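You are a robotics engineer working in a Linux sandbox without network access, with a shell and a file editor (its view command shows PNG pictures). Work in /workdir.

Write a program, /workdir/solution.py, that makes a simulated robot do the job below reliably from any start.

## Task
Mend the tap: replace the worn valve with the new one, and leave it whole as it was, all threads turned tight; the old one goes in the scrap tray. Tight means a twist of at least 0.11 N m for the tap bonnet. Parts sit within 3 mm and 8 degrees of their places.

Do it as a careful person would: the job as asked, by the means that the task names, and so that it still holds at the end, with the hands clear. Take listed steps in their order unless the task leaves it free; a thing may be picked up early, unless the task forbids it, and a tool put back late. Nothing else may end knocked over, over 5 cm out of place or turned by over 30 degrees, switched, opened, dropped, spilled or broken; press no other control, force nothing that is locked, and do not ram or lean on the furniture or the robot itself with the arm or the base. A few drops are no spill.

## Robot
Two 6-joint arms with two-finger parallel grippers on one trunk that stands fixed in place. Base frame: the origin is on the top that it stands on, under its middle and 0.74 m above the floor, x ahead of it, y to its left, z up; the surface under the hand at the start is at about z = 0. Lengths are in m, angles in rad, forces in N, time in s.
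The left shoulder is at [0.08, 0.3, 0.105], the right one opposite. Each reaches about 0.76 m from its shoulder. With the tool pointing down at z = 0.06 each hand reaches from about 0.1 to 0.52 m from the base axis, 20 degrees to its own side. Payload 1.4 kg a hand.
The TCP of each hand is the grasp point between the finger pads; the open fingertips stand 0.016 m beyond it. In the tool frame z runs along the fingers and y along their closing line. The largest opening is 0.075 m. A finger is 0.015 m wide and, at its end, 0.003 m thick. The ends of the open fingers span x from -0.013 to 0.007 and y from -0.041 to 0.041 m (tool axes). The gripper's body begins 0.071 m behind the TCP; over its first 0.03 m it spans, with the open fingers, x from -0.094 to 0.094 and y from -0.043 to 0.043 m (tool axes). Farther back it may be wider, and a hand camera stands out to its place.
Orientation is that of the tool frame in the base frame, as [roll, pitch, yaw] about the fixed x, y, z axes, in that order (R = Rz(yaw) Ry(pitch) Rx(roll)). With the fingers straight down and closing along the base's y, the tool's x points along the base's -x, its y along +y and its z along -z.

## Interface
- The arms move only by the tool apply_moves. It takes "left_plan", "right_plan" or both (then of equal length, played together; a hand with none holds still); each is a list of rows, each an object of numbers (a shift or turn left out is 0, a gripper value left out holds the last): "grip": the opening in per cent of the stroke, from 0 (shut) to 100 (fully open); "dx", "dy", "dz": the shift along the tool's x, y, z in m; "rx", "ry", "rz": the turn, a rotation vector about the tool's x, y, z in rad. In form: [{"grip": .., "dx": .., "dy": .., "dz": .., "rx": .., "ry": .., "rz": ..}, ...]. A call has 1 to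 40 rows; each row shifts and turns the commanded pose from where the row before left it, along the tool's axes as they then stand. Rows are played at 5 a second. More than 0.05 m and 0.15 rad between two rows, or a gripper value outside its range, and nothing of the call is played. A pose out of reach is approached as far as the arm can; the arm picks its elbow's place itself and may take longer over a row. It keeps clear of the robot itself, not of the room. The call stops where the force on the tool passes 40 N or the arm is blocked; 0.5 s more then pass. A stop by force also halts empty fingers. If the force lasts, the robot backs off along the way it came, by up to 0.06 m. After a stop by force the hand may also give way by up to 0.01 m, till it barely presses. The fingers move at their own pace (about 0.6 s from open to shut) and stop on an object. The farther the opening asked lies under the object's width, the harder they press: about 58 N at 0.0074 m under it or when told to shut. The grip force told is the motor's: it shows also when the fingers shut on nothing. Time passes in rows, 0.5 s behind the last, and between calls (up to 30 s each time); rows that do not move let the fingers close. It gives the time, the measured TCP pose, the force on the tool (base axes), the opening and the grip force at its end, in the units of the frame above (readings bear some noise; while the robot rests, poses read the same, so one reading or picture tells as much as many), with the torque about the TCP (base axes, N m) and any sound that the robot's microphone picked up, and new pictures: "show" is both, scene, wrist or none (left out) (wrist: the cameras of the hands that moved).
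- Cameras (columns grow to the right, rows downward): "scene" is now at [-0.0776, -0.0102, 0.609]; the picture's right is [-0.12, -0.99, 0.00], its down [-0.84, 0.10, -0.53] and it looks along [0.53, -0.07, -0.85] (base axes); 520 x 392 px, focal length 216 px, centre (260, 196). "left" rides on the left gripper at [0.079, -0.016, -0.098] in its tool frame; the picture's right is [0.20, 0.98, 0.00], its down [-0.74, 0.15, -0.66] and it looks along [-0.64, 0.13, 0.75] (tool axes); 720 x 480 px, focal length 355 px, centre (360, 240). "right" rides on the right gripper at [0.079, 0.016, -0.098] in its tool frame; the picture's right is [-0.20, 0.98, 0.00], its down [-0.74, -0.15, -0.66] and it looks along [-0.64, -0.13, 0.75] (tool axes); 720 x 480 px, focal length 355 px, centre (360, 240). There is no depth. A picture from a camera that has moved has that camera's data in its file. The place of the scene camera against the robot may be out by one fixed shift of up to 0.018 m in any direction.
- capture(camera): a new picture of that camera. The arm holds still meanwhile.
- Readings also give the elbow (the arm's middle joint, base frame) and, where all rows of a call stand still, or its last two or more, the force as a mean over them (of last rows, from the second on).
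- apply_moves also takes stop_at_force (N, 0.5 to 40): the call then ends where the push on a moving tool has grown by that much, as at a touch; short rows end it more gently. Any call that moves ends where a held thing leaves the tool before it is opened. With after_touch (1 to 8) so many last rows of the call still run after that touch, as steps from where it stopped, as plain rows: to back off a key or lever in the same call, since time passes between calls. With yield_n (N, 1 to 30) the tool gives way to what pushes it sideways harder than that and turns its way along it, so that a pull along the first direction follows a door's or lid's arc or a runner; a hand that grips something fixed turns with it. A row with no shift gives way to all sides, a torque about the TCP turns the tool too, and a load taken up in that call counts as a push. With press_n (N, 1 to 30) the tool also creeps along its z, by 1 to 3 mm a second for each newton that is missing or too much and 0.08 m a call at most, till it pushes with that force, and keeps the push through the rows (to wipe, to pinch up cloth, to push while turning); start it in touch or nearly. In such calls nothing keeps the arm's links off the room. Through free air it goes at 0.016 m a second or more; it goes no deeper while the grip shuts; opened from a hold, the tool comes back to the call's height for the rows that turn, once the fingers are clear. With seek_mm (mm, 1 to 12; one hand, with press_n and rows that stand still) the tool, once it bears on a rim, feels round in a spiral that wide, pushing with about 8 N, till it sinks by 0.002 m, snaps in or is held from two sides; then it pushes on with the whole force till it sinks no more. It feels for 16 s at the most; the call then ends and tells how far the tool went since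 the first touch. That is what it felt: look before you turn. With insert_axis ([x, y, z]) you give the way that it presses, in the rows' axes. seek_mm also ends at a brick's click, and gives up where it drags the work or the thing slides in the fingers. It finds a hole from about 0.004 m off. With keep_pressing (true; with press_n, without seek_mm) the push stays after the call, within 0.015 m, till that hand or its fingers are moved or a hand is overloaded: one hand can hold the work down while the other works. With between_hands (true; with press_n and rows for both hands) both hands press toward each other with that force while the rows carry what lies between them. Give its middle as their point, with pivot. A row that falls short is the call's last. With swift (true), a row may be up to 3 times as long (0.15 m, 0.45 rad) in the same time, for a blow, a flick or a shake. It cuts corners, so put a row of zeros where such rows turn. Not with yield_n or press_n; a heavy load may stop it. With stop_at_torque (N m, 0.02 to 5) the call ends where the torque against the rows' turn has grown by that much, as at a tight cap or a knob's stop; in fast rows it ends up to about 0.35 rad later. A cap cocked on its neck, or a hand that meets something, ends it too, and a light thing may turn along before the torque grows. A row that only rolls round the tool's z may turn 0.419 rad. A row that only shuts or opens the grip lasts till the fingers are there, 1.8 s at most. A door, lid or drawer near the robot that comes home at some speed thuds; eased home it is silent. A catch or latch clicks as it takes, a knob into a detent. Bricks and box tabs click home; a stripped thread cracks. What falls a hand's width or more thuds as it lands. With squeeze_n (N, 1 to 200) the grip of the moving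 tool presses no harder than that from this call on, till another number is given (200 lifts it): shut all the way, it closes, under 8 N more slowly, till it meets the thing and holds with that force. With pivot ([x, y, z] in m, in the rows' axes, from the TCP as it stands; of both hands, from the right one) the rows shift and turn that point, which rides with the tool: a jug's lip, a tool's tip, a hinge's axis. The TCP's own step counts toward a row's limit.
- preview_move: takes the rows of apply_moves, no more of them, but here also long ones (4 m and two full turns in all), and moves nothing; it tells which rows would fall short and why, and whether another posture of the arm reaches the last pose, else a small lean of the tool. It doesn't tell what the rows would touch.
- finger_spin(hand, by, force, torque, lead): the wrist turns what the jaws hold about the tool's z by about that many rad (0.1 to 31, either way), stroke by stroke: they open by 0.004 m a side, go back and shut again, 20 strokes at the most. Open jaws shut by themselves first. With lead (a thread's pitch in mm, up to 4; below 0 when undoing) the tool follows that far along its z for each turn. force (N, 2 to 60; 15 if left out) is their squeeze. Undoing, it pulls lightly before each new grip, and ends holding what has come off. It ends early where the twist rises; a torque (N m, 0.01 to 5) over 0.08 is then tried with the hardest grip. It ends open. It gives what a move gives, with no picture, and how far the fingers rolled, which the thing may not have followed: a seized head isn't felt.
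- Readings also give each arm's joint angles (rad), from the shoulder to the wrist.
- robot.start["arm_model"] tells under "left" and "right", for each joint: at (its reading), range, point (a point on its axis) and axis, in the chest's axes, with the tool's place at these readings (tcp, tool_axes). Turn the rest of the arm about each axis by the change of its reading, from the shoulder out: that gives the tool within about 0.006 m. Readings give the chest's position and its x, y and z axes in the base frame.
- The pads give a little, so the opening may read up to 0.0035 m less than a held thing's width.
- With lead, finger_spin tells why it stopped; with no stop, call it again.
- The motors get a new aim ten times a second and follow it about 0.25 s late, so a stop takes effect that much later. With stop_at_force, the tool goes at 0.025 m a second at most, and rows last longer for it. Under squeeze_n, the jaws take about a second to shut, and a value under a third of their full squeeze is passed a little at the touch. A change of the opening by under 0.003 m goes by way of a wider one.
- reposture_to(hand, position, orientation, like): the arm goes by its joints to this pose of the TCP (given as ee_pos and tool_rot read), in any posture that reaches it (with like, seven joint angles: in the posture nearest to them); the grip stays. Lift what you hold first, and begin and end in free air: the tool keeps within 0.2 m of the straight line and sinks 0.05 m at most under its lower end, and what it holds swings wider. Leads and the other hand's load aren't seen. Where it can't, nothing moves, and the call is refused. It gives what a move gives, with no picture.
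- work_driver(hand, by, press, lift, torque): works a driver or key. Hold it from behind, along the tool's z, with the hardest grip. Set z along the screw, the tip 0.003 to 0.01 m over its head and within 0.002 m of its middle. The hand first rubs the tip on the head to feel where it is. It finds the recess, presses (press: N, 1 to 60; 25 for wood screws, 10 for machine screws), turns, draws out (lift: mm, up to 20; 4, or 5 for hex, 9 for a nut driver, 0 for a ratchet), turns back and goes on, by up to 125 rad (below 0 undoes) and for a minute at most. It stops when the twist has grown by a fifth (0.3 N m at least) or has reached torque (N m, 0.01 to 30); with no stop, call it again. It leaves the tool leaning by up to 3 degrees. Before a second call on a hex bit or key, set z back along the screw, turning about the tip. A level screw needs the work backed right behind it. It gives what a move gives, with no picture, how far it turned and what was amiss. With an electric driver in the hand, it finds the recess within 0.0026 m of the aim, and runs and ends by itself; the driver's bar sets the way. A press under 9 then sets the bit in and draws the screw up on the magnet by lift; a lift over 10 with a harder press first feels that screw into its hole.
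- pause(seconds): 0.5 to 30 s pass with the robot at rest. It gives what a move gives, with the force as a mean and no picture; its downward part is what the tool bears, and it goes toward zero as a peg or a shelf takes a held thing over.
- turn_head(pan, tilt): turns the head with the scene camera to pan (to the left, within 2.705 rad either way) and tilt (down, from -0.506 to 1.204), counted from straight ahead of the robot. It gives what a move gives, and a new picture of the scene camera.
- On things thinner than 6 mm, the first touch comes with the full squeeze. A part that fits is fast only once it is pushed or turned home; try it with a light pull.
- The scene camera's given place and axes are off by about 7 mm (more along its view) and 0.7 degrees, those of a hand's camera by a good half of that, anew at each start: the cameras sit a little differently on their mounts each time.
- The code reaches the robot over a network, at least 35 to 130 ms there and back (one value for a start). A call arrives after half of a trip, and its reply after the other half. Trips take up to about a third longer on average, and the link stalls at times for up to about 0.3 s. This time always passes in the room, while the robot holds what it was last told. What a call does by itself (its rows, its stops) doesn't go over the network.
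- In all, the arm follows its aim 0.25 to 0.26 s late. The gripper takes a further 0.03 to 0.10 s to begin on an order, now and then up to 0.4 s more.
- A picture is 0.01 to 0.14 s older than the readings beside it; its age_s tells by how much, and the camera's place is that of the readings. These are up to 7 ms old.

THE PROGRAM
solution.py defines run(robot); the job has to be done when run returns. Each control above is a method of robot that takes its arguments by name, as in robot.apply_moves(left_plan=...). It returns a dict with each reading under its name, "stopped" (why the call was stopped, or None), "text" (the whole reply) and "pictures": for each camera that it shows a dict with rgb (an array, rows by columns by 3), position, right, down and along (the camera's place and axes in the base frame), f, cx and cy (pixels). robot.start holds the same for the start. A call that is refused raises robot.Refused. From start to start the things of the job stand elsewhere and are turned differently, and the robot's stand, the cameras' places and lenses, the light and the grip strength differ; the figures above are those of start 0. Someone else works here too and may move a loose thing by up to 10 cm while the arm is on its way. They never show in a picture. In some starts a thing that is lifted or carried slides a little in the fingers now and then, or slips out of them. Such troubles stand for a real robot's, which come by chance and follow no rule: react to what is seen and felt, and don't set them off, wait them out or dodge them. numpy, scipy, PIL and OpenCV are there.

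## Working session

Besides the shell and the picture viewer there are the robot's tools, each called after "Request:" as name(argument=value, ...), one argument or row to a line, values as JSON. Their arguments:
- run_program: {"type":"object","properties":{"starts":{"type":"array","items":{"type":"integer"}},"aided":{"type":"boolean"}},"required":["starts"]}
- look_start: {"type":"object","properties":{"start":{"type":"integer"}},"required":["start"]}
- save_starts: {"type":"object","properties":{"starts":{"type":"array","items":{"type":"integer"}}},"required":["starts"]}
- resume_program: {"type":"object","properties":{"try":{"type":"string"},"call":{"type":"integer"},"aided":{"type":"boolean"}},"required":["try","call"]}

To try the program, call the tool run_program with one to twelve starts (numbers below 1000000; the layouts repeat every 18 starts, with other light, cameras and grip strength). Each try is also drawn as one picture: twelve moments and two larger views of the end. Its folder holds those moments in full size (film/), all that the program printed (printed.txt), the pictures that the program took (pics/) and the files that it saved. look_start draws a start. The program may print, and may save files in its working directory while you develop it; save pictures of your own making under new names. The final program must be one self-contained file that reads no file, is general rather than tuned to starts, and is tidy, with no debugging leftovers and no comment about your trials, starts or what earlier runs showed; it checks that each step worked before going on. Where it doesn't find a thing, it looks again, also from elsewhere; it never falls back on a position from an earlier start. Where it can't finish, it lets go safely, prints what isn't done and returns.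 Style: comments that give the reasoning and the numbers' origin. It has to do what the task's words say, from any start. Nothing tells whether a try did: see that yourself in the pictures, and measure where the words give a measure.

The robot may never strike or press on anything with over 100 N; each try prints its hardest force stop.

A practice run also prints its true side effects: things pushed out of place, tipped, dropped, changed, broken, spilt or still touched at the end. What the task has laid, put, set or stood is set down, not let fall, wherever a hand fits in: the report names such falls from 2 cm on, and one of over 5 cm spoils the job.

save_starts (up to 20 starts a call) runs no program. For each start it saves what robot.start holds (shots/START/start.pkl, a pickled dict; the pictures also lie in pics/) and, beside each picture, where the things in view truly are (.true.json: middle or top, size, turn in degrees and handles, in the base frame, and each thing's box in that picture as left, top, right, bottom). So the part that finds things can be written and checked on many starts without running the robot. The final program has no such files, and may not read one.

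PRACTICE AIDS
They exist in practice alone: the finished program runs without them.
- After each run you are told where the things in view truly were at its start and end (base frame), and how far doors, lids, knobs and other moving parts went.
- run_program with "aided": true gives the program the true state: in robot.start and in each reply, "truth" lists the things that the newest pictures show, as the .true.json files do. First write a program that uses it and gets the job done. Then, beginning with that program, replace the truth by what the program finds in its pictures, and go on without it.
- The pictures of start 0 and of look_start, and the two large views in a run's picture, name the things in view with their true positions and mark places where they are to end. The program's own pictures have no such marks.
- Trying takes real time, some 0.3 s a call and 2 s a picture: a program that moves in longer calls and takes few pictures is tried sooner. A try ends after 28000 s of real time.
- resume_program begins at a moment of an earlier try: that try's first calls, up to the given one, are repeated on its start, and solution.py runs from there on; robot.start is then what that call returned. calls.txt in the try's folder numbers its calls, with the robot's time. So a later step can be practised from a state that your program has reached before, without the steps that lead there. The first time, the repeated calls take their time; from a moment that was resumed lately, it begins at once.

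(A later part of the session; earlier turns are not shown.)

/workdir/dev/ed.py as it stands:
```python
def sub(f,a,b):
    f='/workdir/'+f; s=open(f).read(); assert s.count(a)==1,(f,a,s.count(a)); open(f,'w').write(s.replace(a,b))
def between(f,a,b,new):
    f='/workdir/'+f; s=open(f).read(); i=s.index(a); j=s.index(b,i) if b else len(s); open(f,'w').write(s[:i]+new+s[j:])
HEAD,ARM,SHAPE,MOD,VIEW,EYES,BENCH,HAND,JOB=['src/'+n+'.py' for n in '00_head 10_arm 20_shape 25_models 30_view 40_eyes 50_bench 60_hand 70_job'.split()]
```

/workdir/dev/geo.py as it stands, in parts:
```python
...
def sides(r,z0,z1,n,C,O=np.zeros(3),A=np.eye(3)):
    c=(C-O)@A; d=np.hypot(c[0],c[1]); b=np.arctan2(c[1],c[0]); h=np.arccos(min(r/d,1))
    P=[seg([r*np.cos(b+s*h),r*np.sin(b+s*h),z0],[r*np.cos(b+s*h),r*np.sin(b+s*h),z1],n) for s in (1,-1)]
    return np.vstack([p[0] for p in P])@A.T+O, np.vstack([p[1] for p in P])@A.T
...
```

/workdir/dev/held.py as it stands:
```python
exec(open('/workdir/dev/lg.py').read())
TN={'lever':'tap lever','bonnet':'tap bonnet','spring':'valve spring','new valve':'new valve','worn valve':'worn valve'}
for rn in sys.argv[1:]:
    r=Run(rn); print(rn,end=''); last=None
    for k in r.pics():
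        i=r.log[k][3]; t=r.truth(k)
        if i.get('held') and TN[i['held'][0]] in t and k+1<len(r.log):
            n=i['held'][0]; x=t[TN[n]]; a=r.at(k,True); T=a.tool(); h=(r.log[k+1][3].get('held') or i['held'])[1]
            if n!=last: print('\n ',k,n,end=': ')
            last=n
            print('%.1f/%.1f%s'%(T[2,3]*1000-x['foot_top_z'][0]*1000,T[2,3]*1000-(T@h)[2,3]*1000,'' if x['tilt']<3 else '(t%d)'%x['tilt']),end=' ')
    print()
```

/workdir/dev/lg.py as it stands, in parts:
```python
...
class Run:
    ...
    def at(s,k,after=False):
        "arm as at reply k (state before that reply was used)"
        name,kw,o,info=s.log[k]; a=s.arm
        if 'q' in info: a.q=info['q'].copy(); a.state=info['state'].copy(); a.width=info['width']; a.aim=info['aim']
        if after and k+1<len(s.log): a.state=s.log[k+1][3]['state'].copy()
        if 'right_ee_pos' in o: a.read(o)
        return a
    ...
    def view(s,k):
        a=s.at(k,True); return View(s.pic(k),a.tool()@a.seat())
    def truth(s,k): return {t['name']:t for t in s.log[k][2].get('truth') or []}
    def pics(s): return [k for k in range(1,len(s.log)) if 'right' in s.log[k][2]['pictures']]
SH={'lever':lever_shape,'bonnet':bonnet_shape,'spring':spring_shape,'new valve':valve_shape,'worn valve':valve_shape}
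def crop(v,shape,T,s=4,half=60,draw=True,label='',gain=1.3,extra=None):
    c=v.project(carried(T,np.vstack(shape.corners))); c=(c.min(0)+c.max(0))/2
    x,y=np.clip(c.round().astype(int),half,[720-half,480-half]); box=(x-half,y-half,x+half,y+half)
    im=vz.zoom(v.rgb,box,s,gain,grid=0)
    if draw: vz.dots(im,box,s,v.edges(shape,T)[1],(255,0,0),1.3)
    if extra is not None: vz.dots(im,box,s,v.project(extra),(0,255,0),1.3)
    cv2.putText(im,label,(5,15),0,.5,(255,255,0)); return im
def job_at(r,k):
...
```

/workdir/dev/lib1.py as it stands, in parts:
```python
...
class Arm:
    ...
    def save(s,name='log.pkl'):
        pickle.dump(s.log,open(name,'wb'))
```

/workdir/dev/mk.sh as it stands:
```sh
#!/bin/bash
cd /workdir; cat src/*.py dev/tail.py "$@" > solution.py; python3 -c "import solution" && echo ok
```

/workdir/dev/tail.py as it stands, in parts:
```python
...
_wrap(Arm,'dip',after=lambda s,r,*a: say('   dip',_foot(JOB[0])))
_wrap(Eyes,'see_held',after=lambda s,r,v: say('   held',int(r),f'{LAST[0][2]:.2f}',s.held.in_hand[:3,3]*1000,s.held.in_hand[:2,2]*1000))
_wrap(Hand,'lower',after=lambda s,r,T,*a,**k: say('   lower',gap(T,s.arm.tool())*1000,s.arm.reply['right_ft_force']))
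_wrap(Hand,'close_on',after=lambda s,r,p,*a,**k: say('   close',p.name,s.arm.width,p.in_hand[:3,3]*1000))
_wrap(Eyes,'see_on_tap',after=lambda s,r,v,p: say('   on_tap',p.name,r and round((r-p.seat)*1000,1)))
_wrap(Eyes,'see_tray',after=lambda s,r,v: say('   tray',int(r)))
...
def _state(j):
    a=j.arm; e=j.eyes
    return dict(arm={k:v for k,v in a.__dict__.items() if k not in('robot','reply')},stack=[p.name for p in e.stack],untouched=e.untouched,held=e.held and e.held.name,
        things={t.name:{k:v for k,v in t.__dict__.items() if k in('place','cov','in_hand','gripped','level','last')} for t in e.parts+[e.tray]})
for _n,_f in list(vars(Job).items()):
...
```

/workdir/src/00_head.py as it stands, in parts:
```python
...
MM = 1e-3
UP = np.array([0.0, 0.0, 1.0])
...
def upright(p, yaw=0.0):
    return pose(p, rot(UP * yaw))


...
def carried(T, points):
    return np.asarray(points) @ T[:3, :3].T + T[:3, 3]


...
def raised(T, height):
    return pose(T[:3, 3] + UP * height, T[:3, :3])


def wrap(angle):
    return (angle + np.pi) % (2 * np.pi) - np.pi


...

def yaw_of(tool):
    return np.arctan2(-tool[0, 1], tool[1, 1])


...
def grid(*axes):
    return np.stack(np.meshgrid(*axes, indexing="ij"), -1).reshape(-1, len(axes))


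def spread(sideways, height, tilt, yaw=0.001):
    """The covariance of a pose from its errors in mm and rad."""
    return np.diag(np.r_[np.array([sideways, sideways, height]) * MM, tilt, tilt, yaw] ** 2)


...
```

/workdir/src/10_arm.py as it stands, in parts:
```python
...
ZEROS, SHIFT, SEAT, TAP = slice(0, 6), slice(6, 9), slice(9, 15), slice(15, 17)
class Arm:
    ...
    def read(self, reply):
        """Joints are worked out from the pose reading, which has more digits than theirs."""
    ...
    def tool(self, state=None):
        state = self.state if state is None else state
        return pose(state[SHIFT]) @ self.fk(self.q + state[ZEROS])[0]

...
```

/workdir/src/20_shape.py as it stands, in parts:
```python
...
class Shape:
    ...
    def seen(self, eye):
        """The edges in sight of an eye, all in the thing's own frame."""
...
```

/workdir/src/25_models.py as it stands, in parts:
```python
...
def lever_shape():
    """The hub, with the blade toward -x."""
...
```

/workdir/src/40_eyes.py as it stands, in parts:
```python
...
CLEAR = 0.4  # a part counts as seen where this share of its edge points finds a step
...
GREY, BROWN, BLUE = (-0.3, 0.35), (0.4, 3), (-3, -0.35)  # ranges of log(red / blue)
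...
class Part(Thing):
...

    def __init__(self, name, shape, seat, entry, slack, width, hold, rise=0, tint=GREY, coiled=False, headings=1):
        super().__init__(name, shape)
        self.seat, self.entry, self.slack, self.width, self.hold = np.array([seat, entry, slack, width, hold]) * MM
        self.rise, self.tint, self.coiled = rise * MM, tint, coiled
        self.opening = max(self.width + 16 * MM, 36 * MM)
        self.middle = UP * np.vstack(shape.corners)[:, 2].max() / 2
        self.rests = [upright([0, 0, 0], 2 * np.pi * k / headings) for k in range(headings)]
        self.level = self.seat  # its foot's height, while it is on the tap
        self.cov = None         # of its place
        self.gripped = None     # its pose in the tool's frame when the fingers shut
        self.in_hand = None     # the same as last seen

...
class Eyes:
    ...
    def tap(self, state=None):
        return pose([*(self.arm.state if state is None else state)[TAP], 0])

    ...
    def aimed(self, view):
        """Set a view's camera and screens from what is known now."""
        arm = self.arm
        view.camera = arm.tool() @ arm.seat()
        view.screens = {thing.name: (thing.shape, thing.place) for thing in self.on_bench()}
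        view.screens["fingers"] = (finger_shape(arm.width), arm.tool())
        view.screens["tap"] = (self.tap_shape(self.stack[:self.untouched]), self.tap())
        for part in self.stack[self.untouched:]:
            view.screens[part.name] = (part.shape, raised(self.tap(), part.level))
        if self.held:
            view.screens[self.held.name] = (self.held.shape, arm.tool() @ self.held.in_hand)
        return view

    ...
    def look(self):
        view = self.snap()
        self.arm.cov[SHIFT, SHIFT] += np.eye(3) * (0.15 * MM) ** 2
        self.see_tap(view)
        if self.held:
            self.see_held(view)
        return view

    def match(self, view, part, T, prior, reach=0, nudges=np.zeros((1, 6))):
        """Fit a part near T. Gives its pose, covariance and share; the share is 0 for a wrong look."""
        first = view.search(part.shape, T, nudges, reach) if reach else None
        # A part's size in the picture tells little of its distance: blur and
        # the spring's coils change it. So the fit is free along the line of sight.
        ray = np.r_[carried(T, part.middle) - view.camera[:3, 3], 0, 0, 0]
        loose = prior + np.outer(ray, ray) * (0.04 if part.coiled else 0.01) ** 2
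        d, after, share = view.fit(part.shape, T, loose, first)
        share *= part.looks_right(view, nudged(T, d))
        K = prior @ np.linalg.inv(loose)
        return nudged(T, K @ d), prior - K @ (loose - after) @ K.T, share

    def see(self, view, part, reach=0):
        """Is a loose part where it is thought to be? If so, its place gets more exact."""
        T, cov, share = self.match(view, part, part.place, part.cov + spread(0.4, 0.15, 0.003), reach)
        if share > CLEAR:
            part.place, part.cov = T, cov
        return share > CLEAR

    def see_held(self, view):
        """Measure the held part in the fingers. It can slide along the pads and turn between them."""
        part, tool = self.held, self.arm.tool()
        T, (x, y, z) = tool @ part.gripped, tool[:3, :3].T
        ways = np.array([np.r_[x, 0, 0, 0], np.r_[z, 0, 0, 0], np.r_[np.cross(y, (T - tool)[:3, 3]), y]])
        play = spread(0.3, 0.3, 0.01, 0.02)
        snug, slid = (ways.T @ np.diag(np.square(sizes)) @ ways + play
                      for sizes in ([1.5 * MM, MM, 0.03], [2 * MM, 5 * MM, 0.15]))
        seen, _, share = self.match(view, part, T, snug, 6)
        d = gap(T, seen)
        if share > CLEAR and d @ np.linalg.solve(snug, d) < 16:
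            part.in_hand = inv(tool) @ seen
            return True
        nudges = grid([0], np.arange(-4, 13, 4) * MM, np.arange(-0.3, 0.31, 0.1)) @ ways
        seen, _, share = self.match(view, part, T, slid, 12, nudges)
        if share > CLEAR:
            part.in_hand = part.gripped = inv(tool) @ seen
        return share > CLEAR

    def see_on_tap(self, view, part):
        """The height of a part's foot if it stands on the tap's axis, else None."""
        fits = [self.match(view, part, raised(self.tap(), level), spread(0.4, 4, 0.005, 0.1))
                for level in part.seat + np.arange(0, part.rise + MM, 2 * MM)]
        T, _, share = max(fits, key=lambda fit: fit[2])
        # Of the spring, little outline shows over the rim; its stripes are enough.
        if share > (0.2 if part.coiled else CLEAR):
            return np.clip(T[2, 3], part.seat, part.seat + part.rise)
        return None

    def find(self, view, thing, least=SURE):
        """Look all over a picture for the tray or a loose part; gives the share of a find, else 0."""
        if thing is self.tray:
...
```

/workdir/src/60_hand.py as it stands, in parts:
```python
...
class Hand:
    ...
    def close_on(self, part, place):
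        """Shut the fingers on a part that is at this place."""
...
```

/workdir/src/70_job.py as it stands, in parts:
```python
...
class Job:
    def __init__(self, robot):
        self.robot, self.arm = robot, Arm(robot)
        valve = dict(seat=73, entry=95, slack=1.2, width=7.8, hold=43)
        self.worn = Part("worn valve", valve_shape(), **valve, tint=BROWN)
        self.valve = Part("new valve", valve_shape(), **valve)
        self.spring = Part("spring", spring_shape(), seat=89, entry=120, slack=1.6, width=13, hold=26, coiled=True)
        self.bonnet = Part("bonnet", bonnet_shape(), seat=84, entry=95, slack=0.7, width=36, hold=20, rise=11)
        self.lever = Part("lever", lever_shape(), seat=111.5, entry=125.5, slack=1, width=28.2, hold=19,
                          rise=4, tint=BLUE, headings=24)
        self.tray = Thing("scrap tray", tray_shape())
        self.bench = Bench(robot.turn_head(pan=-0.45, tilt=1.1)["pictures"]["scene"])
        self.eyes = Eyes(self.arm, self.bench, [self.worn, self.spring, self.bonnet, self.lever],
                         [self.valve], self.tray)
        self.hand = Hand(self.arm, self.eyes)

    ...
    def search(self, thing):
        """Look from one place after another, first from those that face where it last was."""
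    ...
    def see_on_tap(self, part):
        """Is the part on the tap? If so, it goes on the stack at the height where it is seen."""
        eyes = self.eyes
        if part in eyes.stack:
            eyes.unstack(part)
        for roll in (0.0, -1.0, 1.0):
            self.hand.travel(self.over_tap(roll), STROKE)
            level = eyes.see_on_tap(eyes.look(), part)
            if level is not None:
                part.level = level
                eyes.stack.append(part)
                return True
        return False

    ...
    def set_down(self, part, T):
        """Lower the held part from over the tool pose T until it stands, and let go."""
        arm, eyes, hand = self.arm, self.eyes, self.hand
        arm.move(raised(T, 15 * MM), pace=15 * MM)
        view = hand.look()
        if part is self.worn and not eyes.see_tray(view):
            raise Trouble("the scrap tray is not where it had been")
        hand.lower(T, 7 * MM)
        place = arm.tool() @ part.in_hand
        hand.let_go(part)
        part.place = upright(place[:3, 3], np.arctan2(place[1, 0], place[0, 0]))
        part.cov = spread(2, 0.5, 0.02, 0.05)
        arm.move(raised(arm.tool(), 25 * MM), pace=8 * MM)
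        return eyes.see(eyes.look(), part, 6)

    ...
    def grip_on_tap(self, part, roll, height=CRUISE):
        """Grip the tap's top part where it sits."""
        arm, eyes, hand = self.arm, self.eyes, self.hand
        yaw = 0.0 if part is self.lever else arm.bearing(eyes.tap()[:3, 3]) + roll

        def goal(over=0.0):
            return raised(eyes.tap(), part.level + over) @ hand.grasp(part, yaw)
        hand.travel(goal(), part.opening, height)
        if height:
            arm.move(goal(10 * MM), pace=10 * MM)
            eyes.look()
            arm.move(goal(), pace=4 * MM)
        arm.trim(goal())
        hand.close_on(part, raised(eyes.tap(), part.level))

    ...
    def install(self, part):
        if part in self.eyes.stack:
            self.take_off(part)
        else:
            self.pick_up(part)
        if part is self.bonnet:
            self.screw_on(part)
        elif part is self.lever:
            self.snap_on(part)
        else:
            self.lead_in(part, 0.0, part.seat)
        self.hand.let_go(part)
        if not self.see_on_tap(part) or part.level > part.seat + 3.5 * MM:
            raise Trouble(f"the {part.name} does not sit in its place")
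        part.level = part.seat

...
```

```bash
cd /workdir; python3 dev/held.py 018_start4 018_start10 018_start11 018_start12 018_start13 018_start14 018_start15 018_start16 | tr -d '\n' | sed 's/018_/\n018_/g' | cut -c1-600; cat > dev/t1.py <<'E'
exec(open('/workdir/dev/lg.py').read())
r=Run('018_start13'); ims=[]
for k in r.pics():
    t=r.truth(k).get('tap lever'); i=r.log[k][3]
    if not t: continue
    a=r.at(k,True)
    if i.get('held') and i['held'][0]=='lever': P=a.tool()@(r.log[k+1][3]['held'] or i['held'])[1]
    elif 'lever' in r.log[min(k+1,len(r.log)-1)][3]['places']: P=r.log[min(k+1,len(r.log)-1)][3]['places']['lever']
    else: P=upright(np.r_[a.state[TAP],.1115])
    if k<40 or k>312:
        print(k,t['centre'],t['yaw']+90,t['tilt'],'est yaw %.1f'%np.degrees(np.arctan2(P[1,0],P[0,0])),'tool yaw %.1f'%np.degrees(yaw_of(a.tool())),i['stack'][2:5])
    if k in(318,322,328,332,338,350): ims.append(crop(r.view(k),lever_shape(),P,3,85,label=str(k)))
from PIL import Image
Image.fromarray(np.vstack([np.hstack(ims[:3]),np.hstack(ims[3:])])).save('/tmp/a.png')
E
python3 dev/t1.py | cut -c1-250
```

```text
018_start4  21 lever: 21.0/20.2 21.0/20.2 20.3/20.3   74 bonnet: 22.1/21.1 22.5/20.9 22.2/20.8   94 spring: 27.3/26.9 28.8/27.2 28.2/26.9   115 worn valve: 42.9/43.0 42.1/43.2 40.8/43.0   142 new valve: 42.3/41.8 40.3/41.7 41.2/41.9   174 spring: 26.4/25.3 24.6/25.2 24.4/25.1   212 bonnet: 20.2/19.3 19.6/19.4 18.2/19.5 19.2/19.4   328 lever: 19.8/20.1 19.7/20.2 19.4/20.2 
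018_start10  22 lever: 19.2/18.0 19.9/18.0 19.5/18.0   75 bonnet: 21.5/21.6 21.8/21.5 22.6/21.4   96 spring: 26.3/26.1 27.6/25.6(t6) 27.0/26.1   117 worn valve: 42.2/42.8 41.3/42.7 42.2/42.6   146 new valve: 42.8/41.7 41.2/41.7 40.5/41.8   176 spring: 26.1/24.8 23.7/24.7 23.9/24.8   204 bonnet: 20.7/19.2 19.1/19.6 19.5/19.7   307 lever: 18.5/18.1 18.0/18.0 17.4/18.0 
018_start11  21 lever: 20.5/18.7 19.7/18.9 18.9/18.9   72 bonnet: 23.8/21.7(t7) 24.0/21.7 23.4/21.3   92 spring: 25.7/25.4 28.5/25.5 28.3/25.6   113 worn valve: 42.5/42.2 42.5/42.2 42.0/42.2   139 new valve: 44.6/43.2 42.5/43.2 42.9/43.3   165 spring: 28.3/26.4 25.1/26.2 25.1/26.2   199 bonnet: 21.1/19.6 21.3/20.1(t7) 19.8/20.0   299 lever: 17.4/17.5 18.6/18.1(t3) 18.9/18.0 
018_start12  21 lever: 20.6/19.8 20.3/19.9 19.6/19.8   70 bonnet: 20.8/20.8 21.2/20.6 21.9/20.2   91 spring: 25.6/25.6 26.1/25.8 26.8/25.4   112 worn valve: 43.0/43.5 42.6/43.5 42.9/43.3   135 new valve: 45.2/43.0 43.1/43.1 42.8/43.2   163 spring: 27.4/26.3 25.5/26.3 24.7/26.2   194 bonnet: 22.0/20.3 20.1/20.3 20.3/20.4   326 lever: 18.5/18.6 17.5/18.6 17.7/18.5 
018_start13  22 lever: 19.3/18.5 20.4/18.7 18.8/18.7   82 bonnet: 21.9/21.3 20.7/21.2 21.4/21.0   107 spring: 25.1/25.6 26.9/25.6 26.7/25.7   127 worn valve: 42.8/42.8 40.4/42.9 40.3/42.5   151 new valve: 42.5/41.7 40.7/41.7 40.4/41.8   180 spring: 25.5/25.8 24.1/25.8 23.5/25.8   208 bonnet: 19.3/19.1 19.8/19.3 20.0/19.3   328 lever: 18.0/18.4 17.6/18.3 16.8/18.4 17.2/18.3 
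018_start14  21 lever: 19.4/18.6 19.7/18.7 19.0/18.6   83 bonnet: 20.5/19.3 20.3/19.4 20.4/19.1   103 spring: 26.5/26.3 26.4/26.6(t4) 25.8/26.3   123 worn valve: 41.9/42.6 43.7/42.6 44.0/42.0   147 new valve: 43.9/42.9 43.6/42.8 43.1/42.8   175 spring: 24.8/25.0 25.1/24.7 24.7/24.7   208 bonnet: 20.0/19.1 22.9/21.1 23.0/21.3   308 lever: 18.3/18.0 18.2/18.0 18.6/18.0 
018_start15  21 lever: 20.0/19.7 20.4/19.9 20.3/19.9   76 bonnet: 20.2/20.2 20.7/20.1 20.8/20.1   97 spring: 26.6/26.8 27.3/26.7 27.2/26.9   119 worn valve: 42.6/43.4 44.7/43.5 45.0/42.9   147 new valve: 43.6/41.8 41.5/41.9 41.8/41.9   177 spring: 25.3/25.2 24.3/25.2 23.8/25.0   203 bonnet: 19.8/19.0 19.1/19.1 19.4/19.2 18.4/19.1   318 lever: 17.5/18.3 18.9/18.2 19.2/18.2 
018_start16  21 lever: 20.1/19.9 20.1/19.9 20.6/19.9   75 bonnet: 21.8/20.6 23.8/20.6 23.0/20.5   96 spring: 26.7/26.3 28.5/26.3 29.0/26.5(t3)   117 worn valve: 42.4/43.3 48.9/43.0(t3) 47.9/42.9   145 new valve: 43.6/41.5 42.1/41.6 40.7/41.6   175 spring: 28.1/26.5 24.7/26.4 24.7/26.3   209 bonnet: 22.4/20.0 19.8/20.1 19.6/20.0   316 lever: 18.1/17.9 19.4/17.9 18.6/17.9 
3 [0.233, -0.16, 0.12] 0.0 0 est yaw 0.0 tool yaw 35.8 ['find_tap', 'snap']
5 [0.233, -0.16, 0.12] 0.0 0 est yaw 0.0 tool yaw -33.3 ['snap']
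7 [0.233, -0.16, 0.12] 0.0 0 est yaw 0.0 tool yaw 35.7 ['snap']
9 [0.233, -0.16, 0.12] 0.0 0 est yaw 0.0 tool yaw -38.6 ['snap']
11 [0.233, -0.16, 0.12] 0.0 0 est yaw 0.0 tool yaw 52.5 ['snap']
13 [0.233, -0.16, 0.12] 0.0 0 est yaw 0.0 tool yaw 121.6 ['snap']
16 [0.233, -0.16, 0.12] 0.0 0 est yaw 0.0 tool yaw 0.1 ['remove', 'take_off', 'grip_on_tap']
22 [0.232, -0.161, 0.148] 0.0 0 est yaw -0.1 tool yaw -0.0 ['remove', 'take_off', 'look']
25 [0.303, -0.082, 0.149] 26.0 2 est yaw 17.3 tool yaw 17.1 ['remove', 'park', 'look']
27 [0.305, -0.08, 0.025] 26.0 0 est yaw 18.0 tool yaw 17.6 ['remove', 'park', 'set_down']
34 [0.307, -0.086, 0.009] 26.0 0 est yaw 17.6 tool yaw 17.3 ['remove', 'park', 'set_down']
37 [0.307, -0.086, 0.009] 26.0 0 est yaw 17.6 tool yaw -67.0 ['remove', 'take_off', 'undo_bonnet']
314 [0.307, -0.086, 0.009] 26.0 0 est yaw 17.6 tool yaw 36.4 ['install', 'see_on_tap', 'look']
318 [0.307, -0.086, 0.009] 26.0 0 est yaw 17.5 tool yaw 17.7 ['install', 'pick_up', 'look']
320 [0.307, -0.086, 0.009] 26.0 0 est yaw 17.3 tool yaw 17.7 ['install', 'pick_up', 'look']
322 [0.307, -0.086, 0.009] 26.0 0 est yaw 17.3 tool yaw 17.0 ['install', 'pick_up', 'look']
328 [0.303, -0.087, 0.026] 27.0 1 est yaw 18.2 tool yaw 16.8 ['install', 'pick_up', 'look']
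330 [0.232, -0.162, 0.151] 8.0 1 est yaw -0.6 tool yaw -1.6 ['install', 'snap_on', 'lead_in']
332 [0.23, -0.161, 0.14] 9.0 1 est yaw -0.2 tool yaw -1.2 ['install', 'snap_on', 'lead_in']
338 [0.23, -0.162, 0.139] 9.0 1 est yaw -0.3 tool yaw -0.9 ['install', 'snap_on', 'lead_in']
350 [0.233, -0.162, 0.12] 9.0 0 est yaw 0.0 tool yaw 35.7 ['install', 'see_on_tap', 'look']
```

View /tmp/a.png

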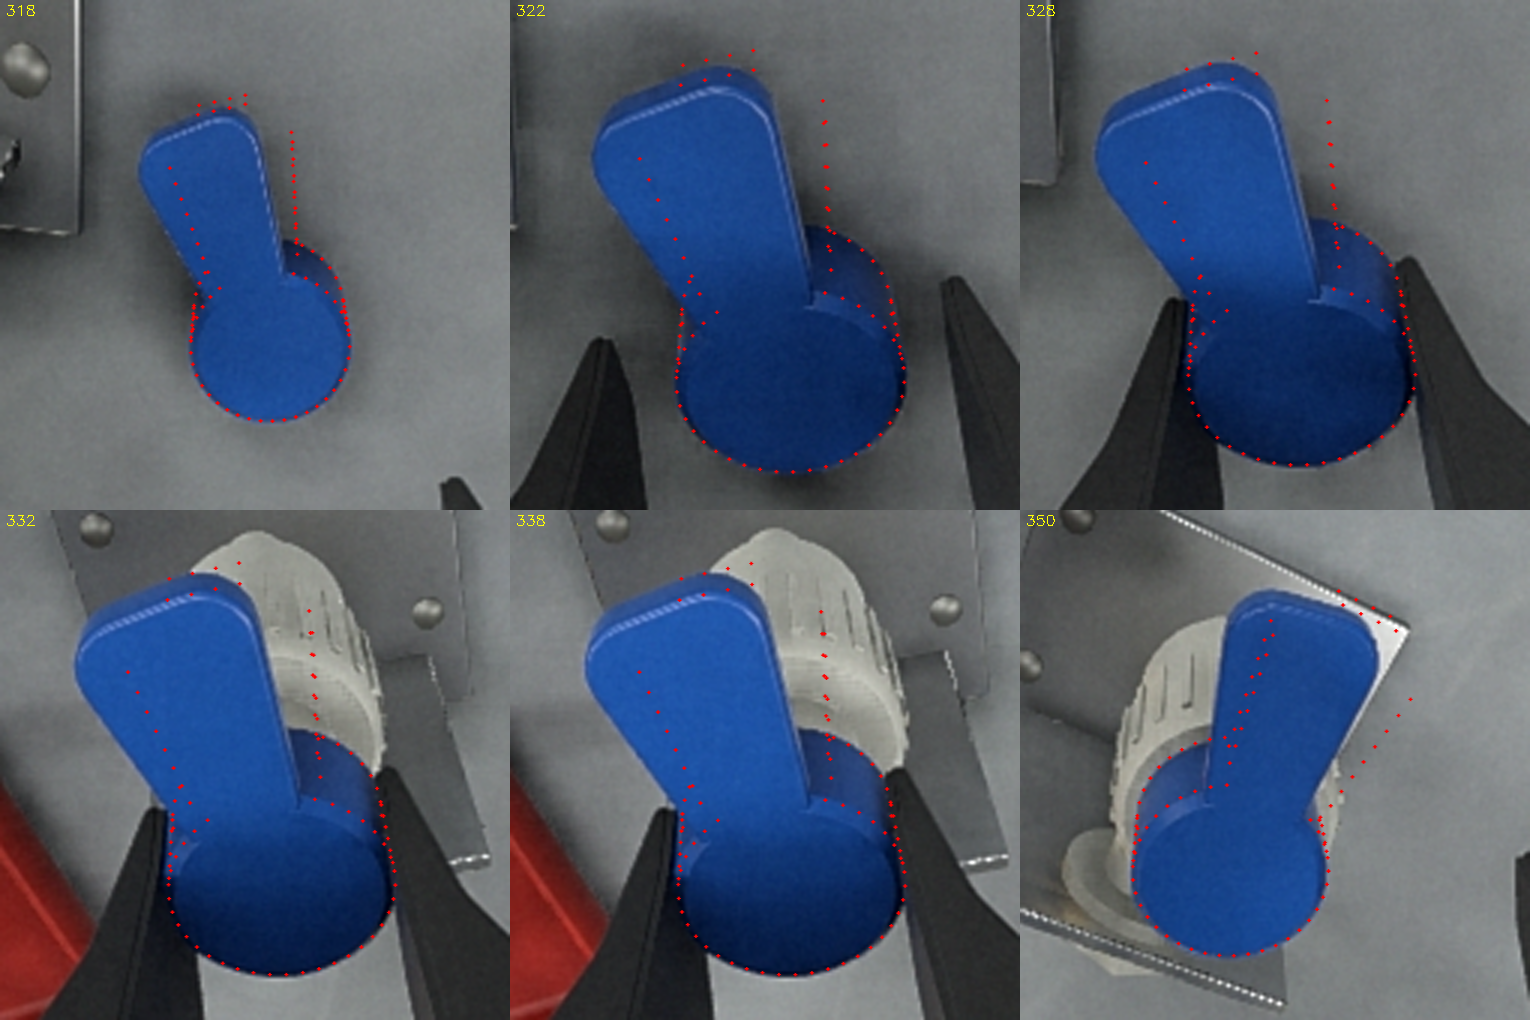

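```bash
cd /workdir; cat > dev/t1.py <<'E'
exec(open('/workdir/dev/lg.py').read())
TN={'lever':'tap lever','bonnet':'tap bonnet','spring':'valve spring','new valve':'new valve','worn valve':'worn valve'}
ims=[]
for rn,lo,hi in (('018_start11',70,80),('018_start11',197,206),('018_start10',94,104),('018_start16',115,124),('018_start14',206,214)):
  r=Run(rn)
  for k in r.pics():
    i=r.log[k][3]
    if not(lo<=k<=hi) or not i.get('held'): continue
    n=i['held'][0]; t=r.truth(k).get(TN[n]); a=r.at(k,True); h=(r.log[k+1][3]['held'] or i['held'])[1]; P=a.tool()@h
    mid=carried(P,UP*np.vstack(SH[n]().corners)[:,2].max()/2)
    print(rn,k,n,t and (t['centre'],t['yaw'],t['tilt']),'est',mid*1000,'tilt %.1f'%np.degrees(np.arccos(P[2,2])),'tool %.1f'%np.degrees(np.arccos(-a.tool()[2,2])),'hand',h[:3,3]*1000,h[:2,2]*57.3,'w',a.width)
    ims.append(crop(r.view(k),SH[n](),P,2,85,label=f'{rn[9:]} {k}'))
from PIL import Image
while len(ims)%5: ims.append(ims[0]*0)
Image.fromarray(np.vstack([np.hstack(ims[i:i+5]) for i in range(0,len(ims),5)])).save('/tmp/a.png')
E
python3 dev/t1.py | cut -c1-250
```

```text
018_start11 72 bonnet ([0.196, -0.21, 0.16], 69.0, 7) est [ 195.  -215.1  159.3] tilt 6.4 tool 6.2 hand [-1.5  0.1 21.8] [0.5 0.2] w 0.0364
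018_start11 75 bonnet ([0.23, -0.066, 0.157], -18.0, 2) est [231.6 -73.4 157.6] tilt 1.6 tool 1.2 hand [-1.4  0.1 21.8] [0.5 0.2] w 0.0364
018_start11 77 bonnet ([0.229, -0.066, 0.036], -18.0, 1) est [228.8 -69.5  37.3] tilt 0.3 tool 0.4 hand [-1.  -0.1 21.3] [0.5 0.6] w 0.0364
018_start11 199 bonnet ([0.229, -0.066, 0.04], -17.0, 1) est [229.1 -70.8  40.8] tilt 0.5 tool 0.5 hand [-1.9 -0.  19.6] [-0.1  0. ] w 0.0358
018_start11 201 bonnet ([0.194, -0.209, 0.161], 60.0, 7) est [ 195.3 -212.8  159.4] tilt 6.5 tool 6.9 hand [-2.4  0.2 20.2] [-0.1 -0.4] w 0.0358
018_start11 203 bonnet ([0.197, -0.212, 0.12], 60.0, 1) est [ 197.7 -216.1  119.2] tilt 0.6 tool 0.5 hand [-2.1  0.  20. ] [-0.3 -0.2] w 0.0358
018_start10 96 spring ([0.196, -0.161, 0.143], -91.0, 0) est [ 197.1 -163.9  142.7] tilt 0.9 tool 0.6 hand [-1.9  0.  26.1] [-0.3  0.2] w 0.0126
018_start10 99 spring ([0.269, 0.004, 0.147], -74.0, 6) est [270.5   1.3 147.5] tilt 6.0 tool 6.4 hand [-1.8 -0.1 25.9] [-0.5  0.2] w 0.0126
018_start10 101 spring ([0.269, 0.005, 0.028], -74.0, 0) est [269.3   2.9  28.4] tilt 0.7 tool 0.9 hand [-2.1  0.1 26.1] [-0.2  0.2] w 0.0126
018_start16 117 worn valve ([0.244, -0.16, 0.14], -90.0, 0) est [ 245.8 -158.3  138.6] tilt 0.7 tool 0.3 hand [-2.3 -0.1 43.3] [-0.3 -0.1] w 0.0077
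018_start16 120 worn valve ([0.161, 0.048, 0.137], -56.0, 3) est [161.7  51.3 140.4] tilt 3.4 tool 3.9 hand [-2.2 -0.2 43.2] [-0.5 -0. ] w 0.0077
018_start16 122 worn valve ([0.162, 0.048, 0.039], -55.0, 1) est [161.7  50.9  43.6] tilt 0.7 tool 0.6 hand [-2.2 -0.1 42.9] [ 0.1 -0.1] w 0.0077
018_start14 208 bonnet ([0.157, -0.153, 0.04], 7.0, 0) est [ 159.4 -160.2   41.2] tilt 0.8 tool 0.8 hand [-1.8  0.1 19.1] [-0.1 -0. ] w 0.0358
018_start14 210 bonnet ([0.247, -0.161, 0.158], 64.0, 1) est [ 250.6 -169.5  159.1] tilt 0.8 tool 0.0 hand [-1.3  0.2 21.1] [ 0.8 -0.1] w 0.0358
018_start14 212 bonnet ([0.244, -0.158, 0.117], 64.0, 1) est [ 247.7 -166.3  117.9] tilt 0.4 tool 0.7 hand [-1.1  0.3 21.3] [ 0.3 -0.3] w 0.0358
```

View /tmp/a.png

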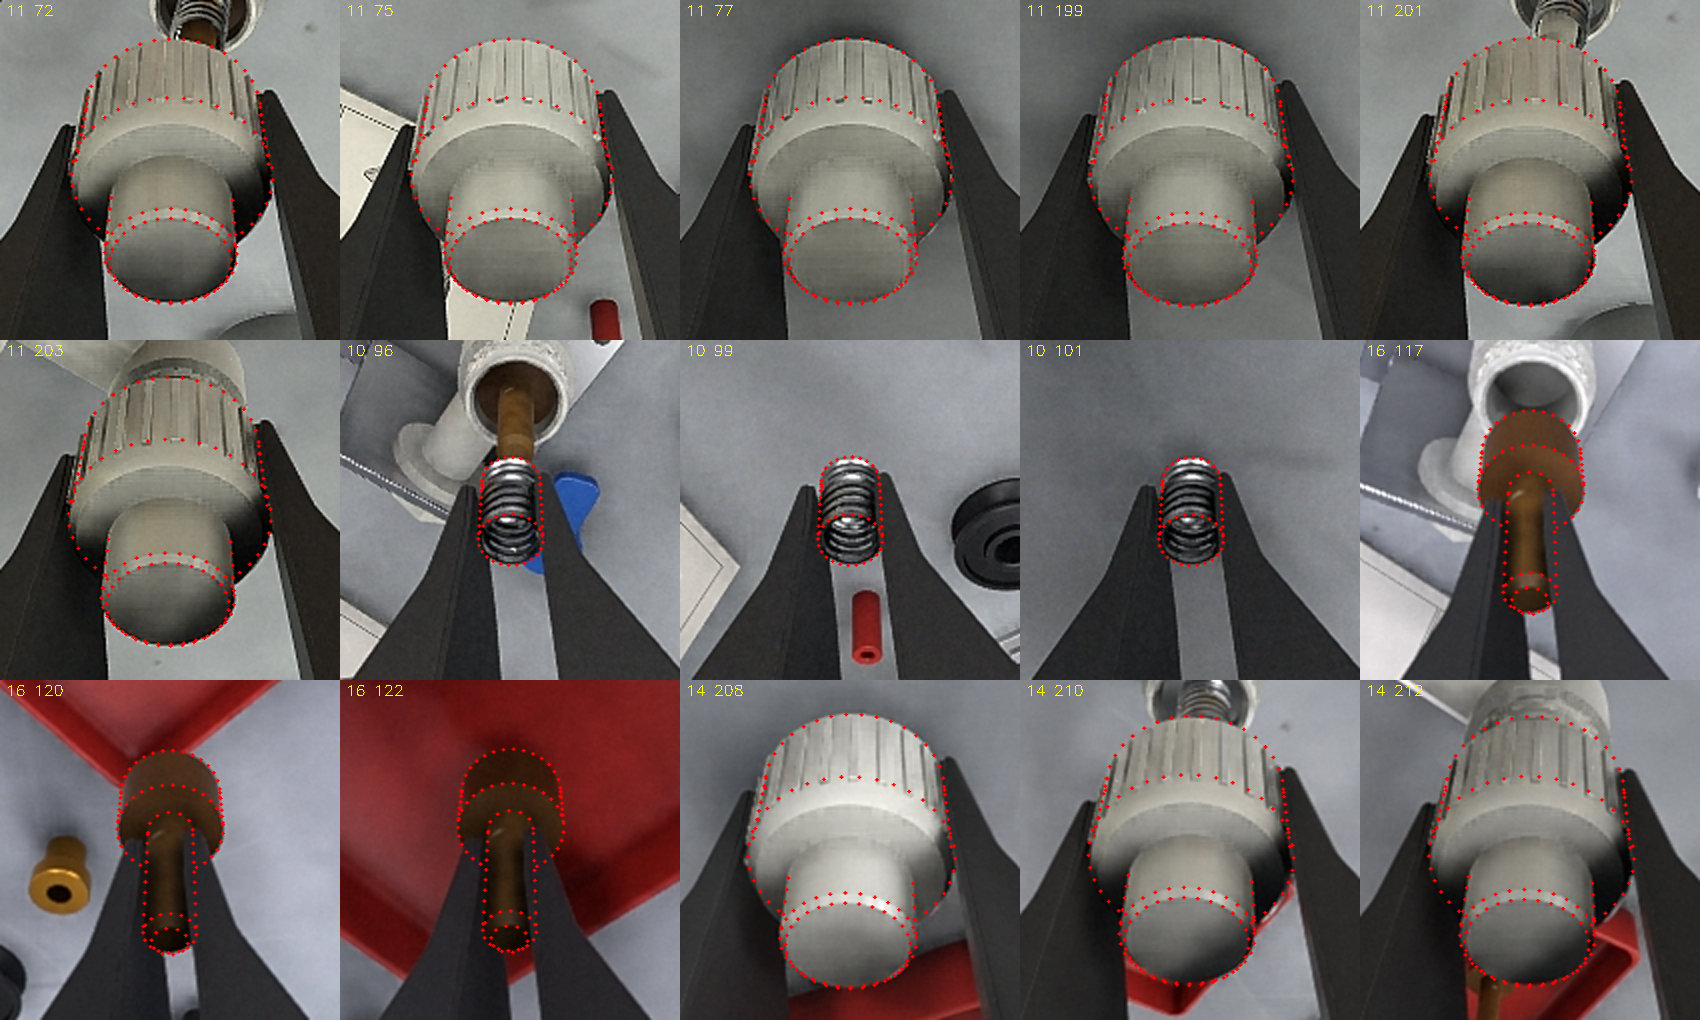

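```bash
cd /workdir; cat > /tmp/e.py <<'E'
exec(open('/workdir/dev/ed.py').read())
sub(HEAD,'''def yaw_of(tool):''','''def heading(T):
    return np.arctan2(T[1, 0], T[0, 0])


def yaw_of(tool):''')
sub(EYES,"tint=GREY, coiled=False, headings=1):","tint=GREY, coiled=False, bladed=False):")
sub(EYES,"self.rise, self.tint, self.coiled = rise * MM, tint, coiled","self.rise, self.tint, self.coiled, self.bladed = rise * MM, tint, coiled, bladed")
sub(EYES,"        self.rests = [upright([0, 0, 0], 2 * np.pi * k / headings) for k in range(headings)]\n","        self.rests = [upright([0, 0, 0], yaw) for yaw in np.radians(range(0, 360, 15 if bladed else 360))]\n")
sub(EYES,"        self.level = self.seat  # its foot's height, while it is on the tap\n","        self.level = self.seat  # its foot's height, while it is on the tap\n        self.heading = 0.0      # how far it is turned there\n")
sub(EYES,'''        first = view.search(part.shape, T, nudges, reach) if reach else None
        # A part's''','''        first = view.search(part.shape, T, nudges, reach) if reach else np.zeros(6)
        if part.bladed:
            # The lever's round hub fits at any heading, so its blade gets a search of its own.
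            first = view.search(part.shape, T, first + grid(*[[0]] * 5, np.arange(-0.4, 0.41, 0.04)), 3)
            prior = prior + spread(0, 0, 0, 0.2)
        # A part's''')
sub(EYES,'''        """The height of a part's foot if it stands on the tap's axis, else None."""''','''        """Does a part stand on the tap's axis? If so, it goes on the stack as it is seen."""''')
sub(EYES,'''        if share > (0.2 if part.coiled else CLEAR):
            return np.clip(T[2, 3], part.seat, part.seat + part.rise)
        return None
''','''        if share > (0.2 if part.coiled else CLEAR):
            part.level = np.clip(T[2, 3], part.seat, part.seat + part.rise)
            part.heading = heading(T) * part.bladed
            self.stack.append(part)
        return part in self.stack
''')
sub(EYES,"(part.shape, raised(self.tap(), part.level))","(part.shape, self.tap() @ upright(UP * part.level, part.heading))")
sub(JOB,"rise=4, tint=BLUE, headings=24)","rise=4, tint=BLUE, bladed=True)")
sub(JOB,'''        """Is the part on the tap? If so, it goes on the stack at the height where it is seen."""''','''        """Look for a part on the tap, from up to three sides."""''')
sub(JOB,'''            level = eyes.see_on_tap(eyes.look(), part)
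            if level is not None:
                part.level = level
                eyes.stack.append(part)
                return True
''','''            if eyes.see_on_tap(eyes.look(), part):
                return True
''')
sub(JOB,"np.arctan2(place[1, 0], place[0, 0]))","heading(place))")
sub(JOB,"hand.close_on(part, raised(eyes.tap(), part.level))","hand.close_on(part, eyes.tap() @ upright(UP * part.level, part.heading))")
sub(JOB,"part.level > part.seat + 3.5 * MM:","part.level > part.seat + 3 * MM or abs(part.heading) > 0.09:")
sub('dev/tail.py',"r and round((r-p.seat)*1000,1)))","r and (round((p.level-p.seat)*1000,1),round(np.degrees(p.heading),1))))")
sub('dev/tail.py',"s.held.in_hand[:2,2]*1000))","s.held.in_hand[:2,2]*1000,round(np.degrees(wrap(heading(s.held.in_hand)-np.pi)),1) if s.held.bladed else ''))")
sub('dev/tail.py',"'gripped','level','last')","'gripped','level','last','heading')")
E
python3 /tmp/e.py; cat > dev/t1.py <<'E'
exec(open('/workdir/dev/lg.py').read())
for rn in ('018_start13','018_start12','018_start15'):
  r=Run(rn)
  for k in r.pics():
    t=r.truth(k).get('tap lever'); i=r.log[k][3]
    if not t: continue
    j,v=job_at(r,k); j.arm.state=r.at(k,True).state.copy(); v=j.eyes.aimed(v); p=j.lever
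    if j.eyes.held is p: ok=j.eyes.see_held(v); P=j.arm.tool()@p.in_hand
    elif 'pick_up' in i['stack'] and p.place is not None and len(j.eyes.stack)==3: p.cov=spread(2,.5,.02,.05); ok=j.eyes.see(v,p,6); P=p.place
    elif 'see_on_tap' in i['stack'] and len(j.eyes.stack)==3: ok=j.eyes.see_on_tap(v,p); P=upright([0,0,0],p.heading)
    else: continue
    print(rn,k,int(ok),t['yaw']+90,'%.1f'%np.degrees(heading(P)),end=' | ')
  print()
E
python3 dev/t1.py | sed 's/018_start//g'; dev/mk.sh
```

```text
13 22 1 0.0 -0.1 | 13 25 1 26.0 20.5 | 13 27 1 26.0 25.1 | 13 318 1 26.0 26.6 | 13 320 1 26.0 25.8 | 13 322 1 26.0 25.9 | 13 328 1 27.0 27.1 | 13 330 1 8.0 8.3 | 13 332 1 9.0 8.5 | 13 338 1 9.0 9.0 | 13 350 1 9.0 9.1 | 
12 21 1 0.0 0.2 | 12 24 1 17.0 16.6 | 12 26 1 17.0 17.1 | 12 296 1 17.0 17.4 | 12 298 0 6.0 17.2 | 12 305 1 6.0 6.2 | 12 307 1 6.0 6.1 | 12 309 1 6.0 5.8 | 12 326 1 8.0 8.7 | 12 328 1 0.0 0.1 | 12 330 1 0.0 0.1 | 12 341 1 0.0 -0.2 | 
15 21 1 0.0 -0.1 | 15 24 1 -85.0 -84.8 | 15 26 1 -85.0 -84.9 | 15 305 1 -85.0 -84.4 | 15 307 1 -85.0 -84.5 | 15 309 1 -85.0 -84.3 | 15 318 1 -84.0 -84.3 | 15 320 1 0.0 -0.2 | 15 322 1 0.0 -0.1 | 15 336 1 1.0 0.7 | 
ok
```

```bash
cd /workdir; cat > /tmp/e.py <<'E'
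exec(open('/workdir/dev/ed.py').read())
sub(EYES,"play = spread(0.3, 0.3, 0.01, 0.02)","play = spread(0.3, 0.3, 0.01, 0.2)")
E
python3 /tmp/e.py; python3 dev/t1.py | sed 's/018_start//g' | head -1; dev/mk.sh
```

```text
13 22 1 0.0 -0.1 | 13 25 1 26.0 26.2 | 13 27 1 26.0 27.1 | 13 318 1 26.0 26.6 | 13 320 1 26.0 25.8 | 13 322 1 26.0 25.9 | 13 328 1 27.0 27.1 | 13 330 1 8.0 8.5 | 13 332 1 9.0 9.0 | 13 338 1 9.0 9.4 | 13 350 1 9.0 9.1 | 
ok
```

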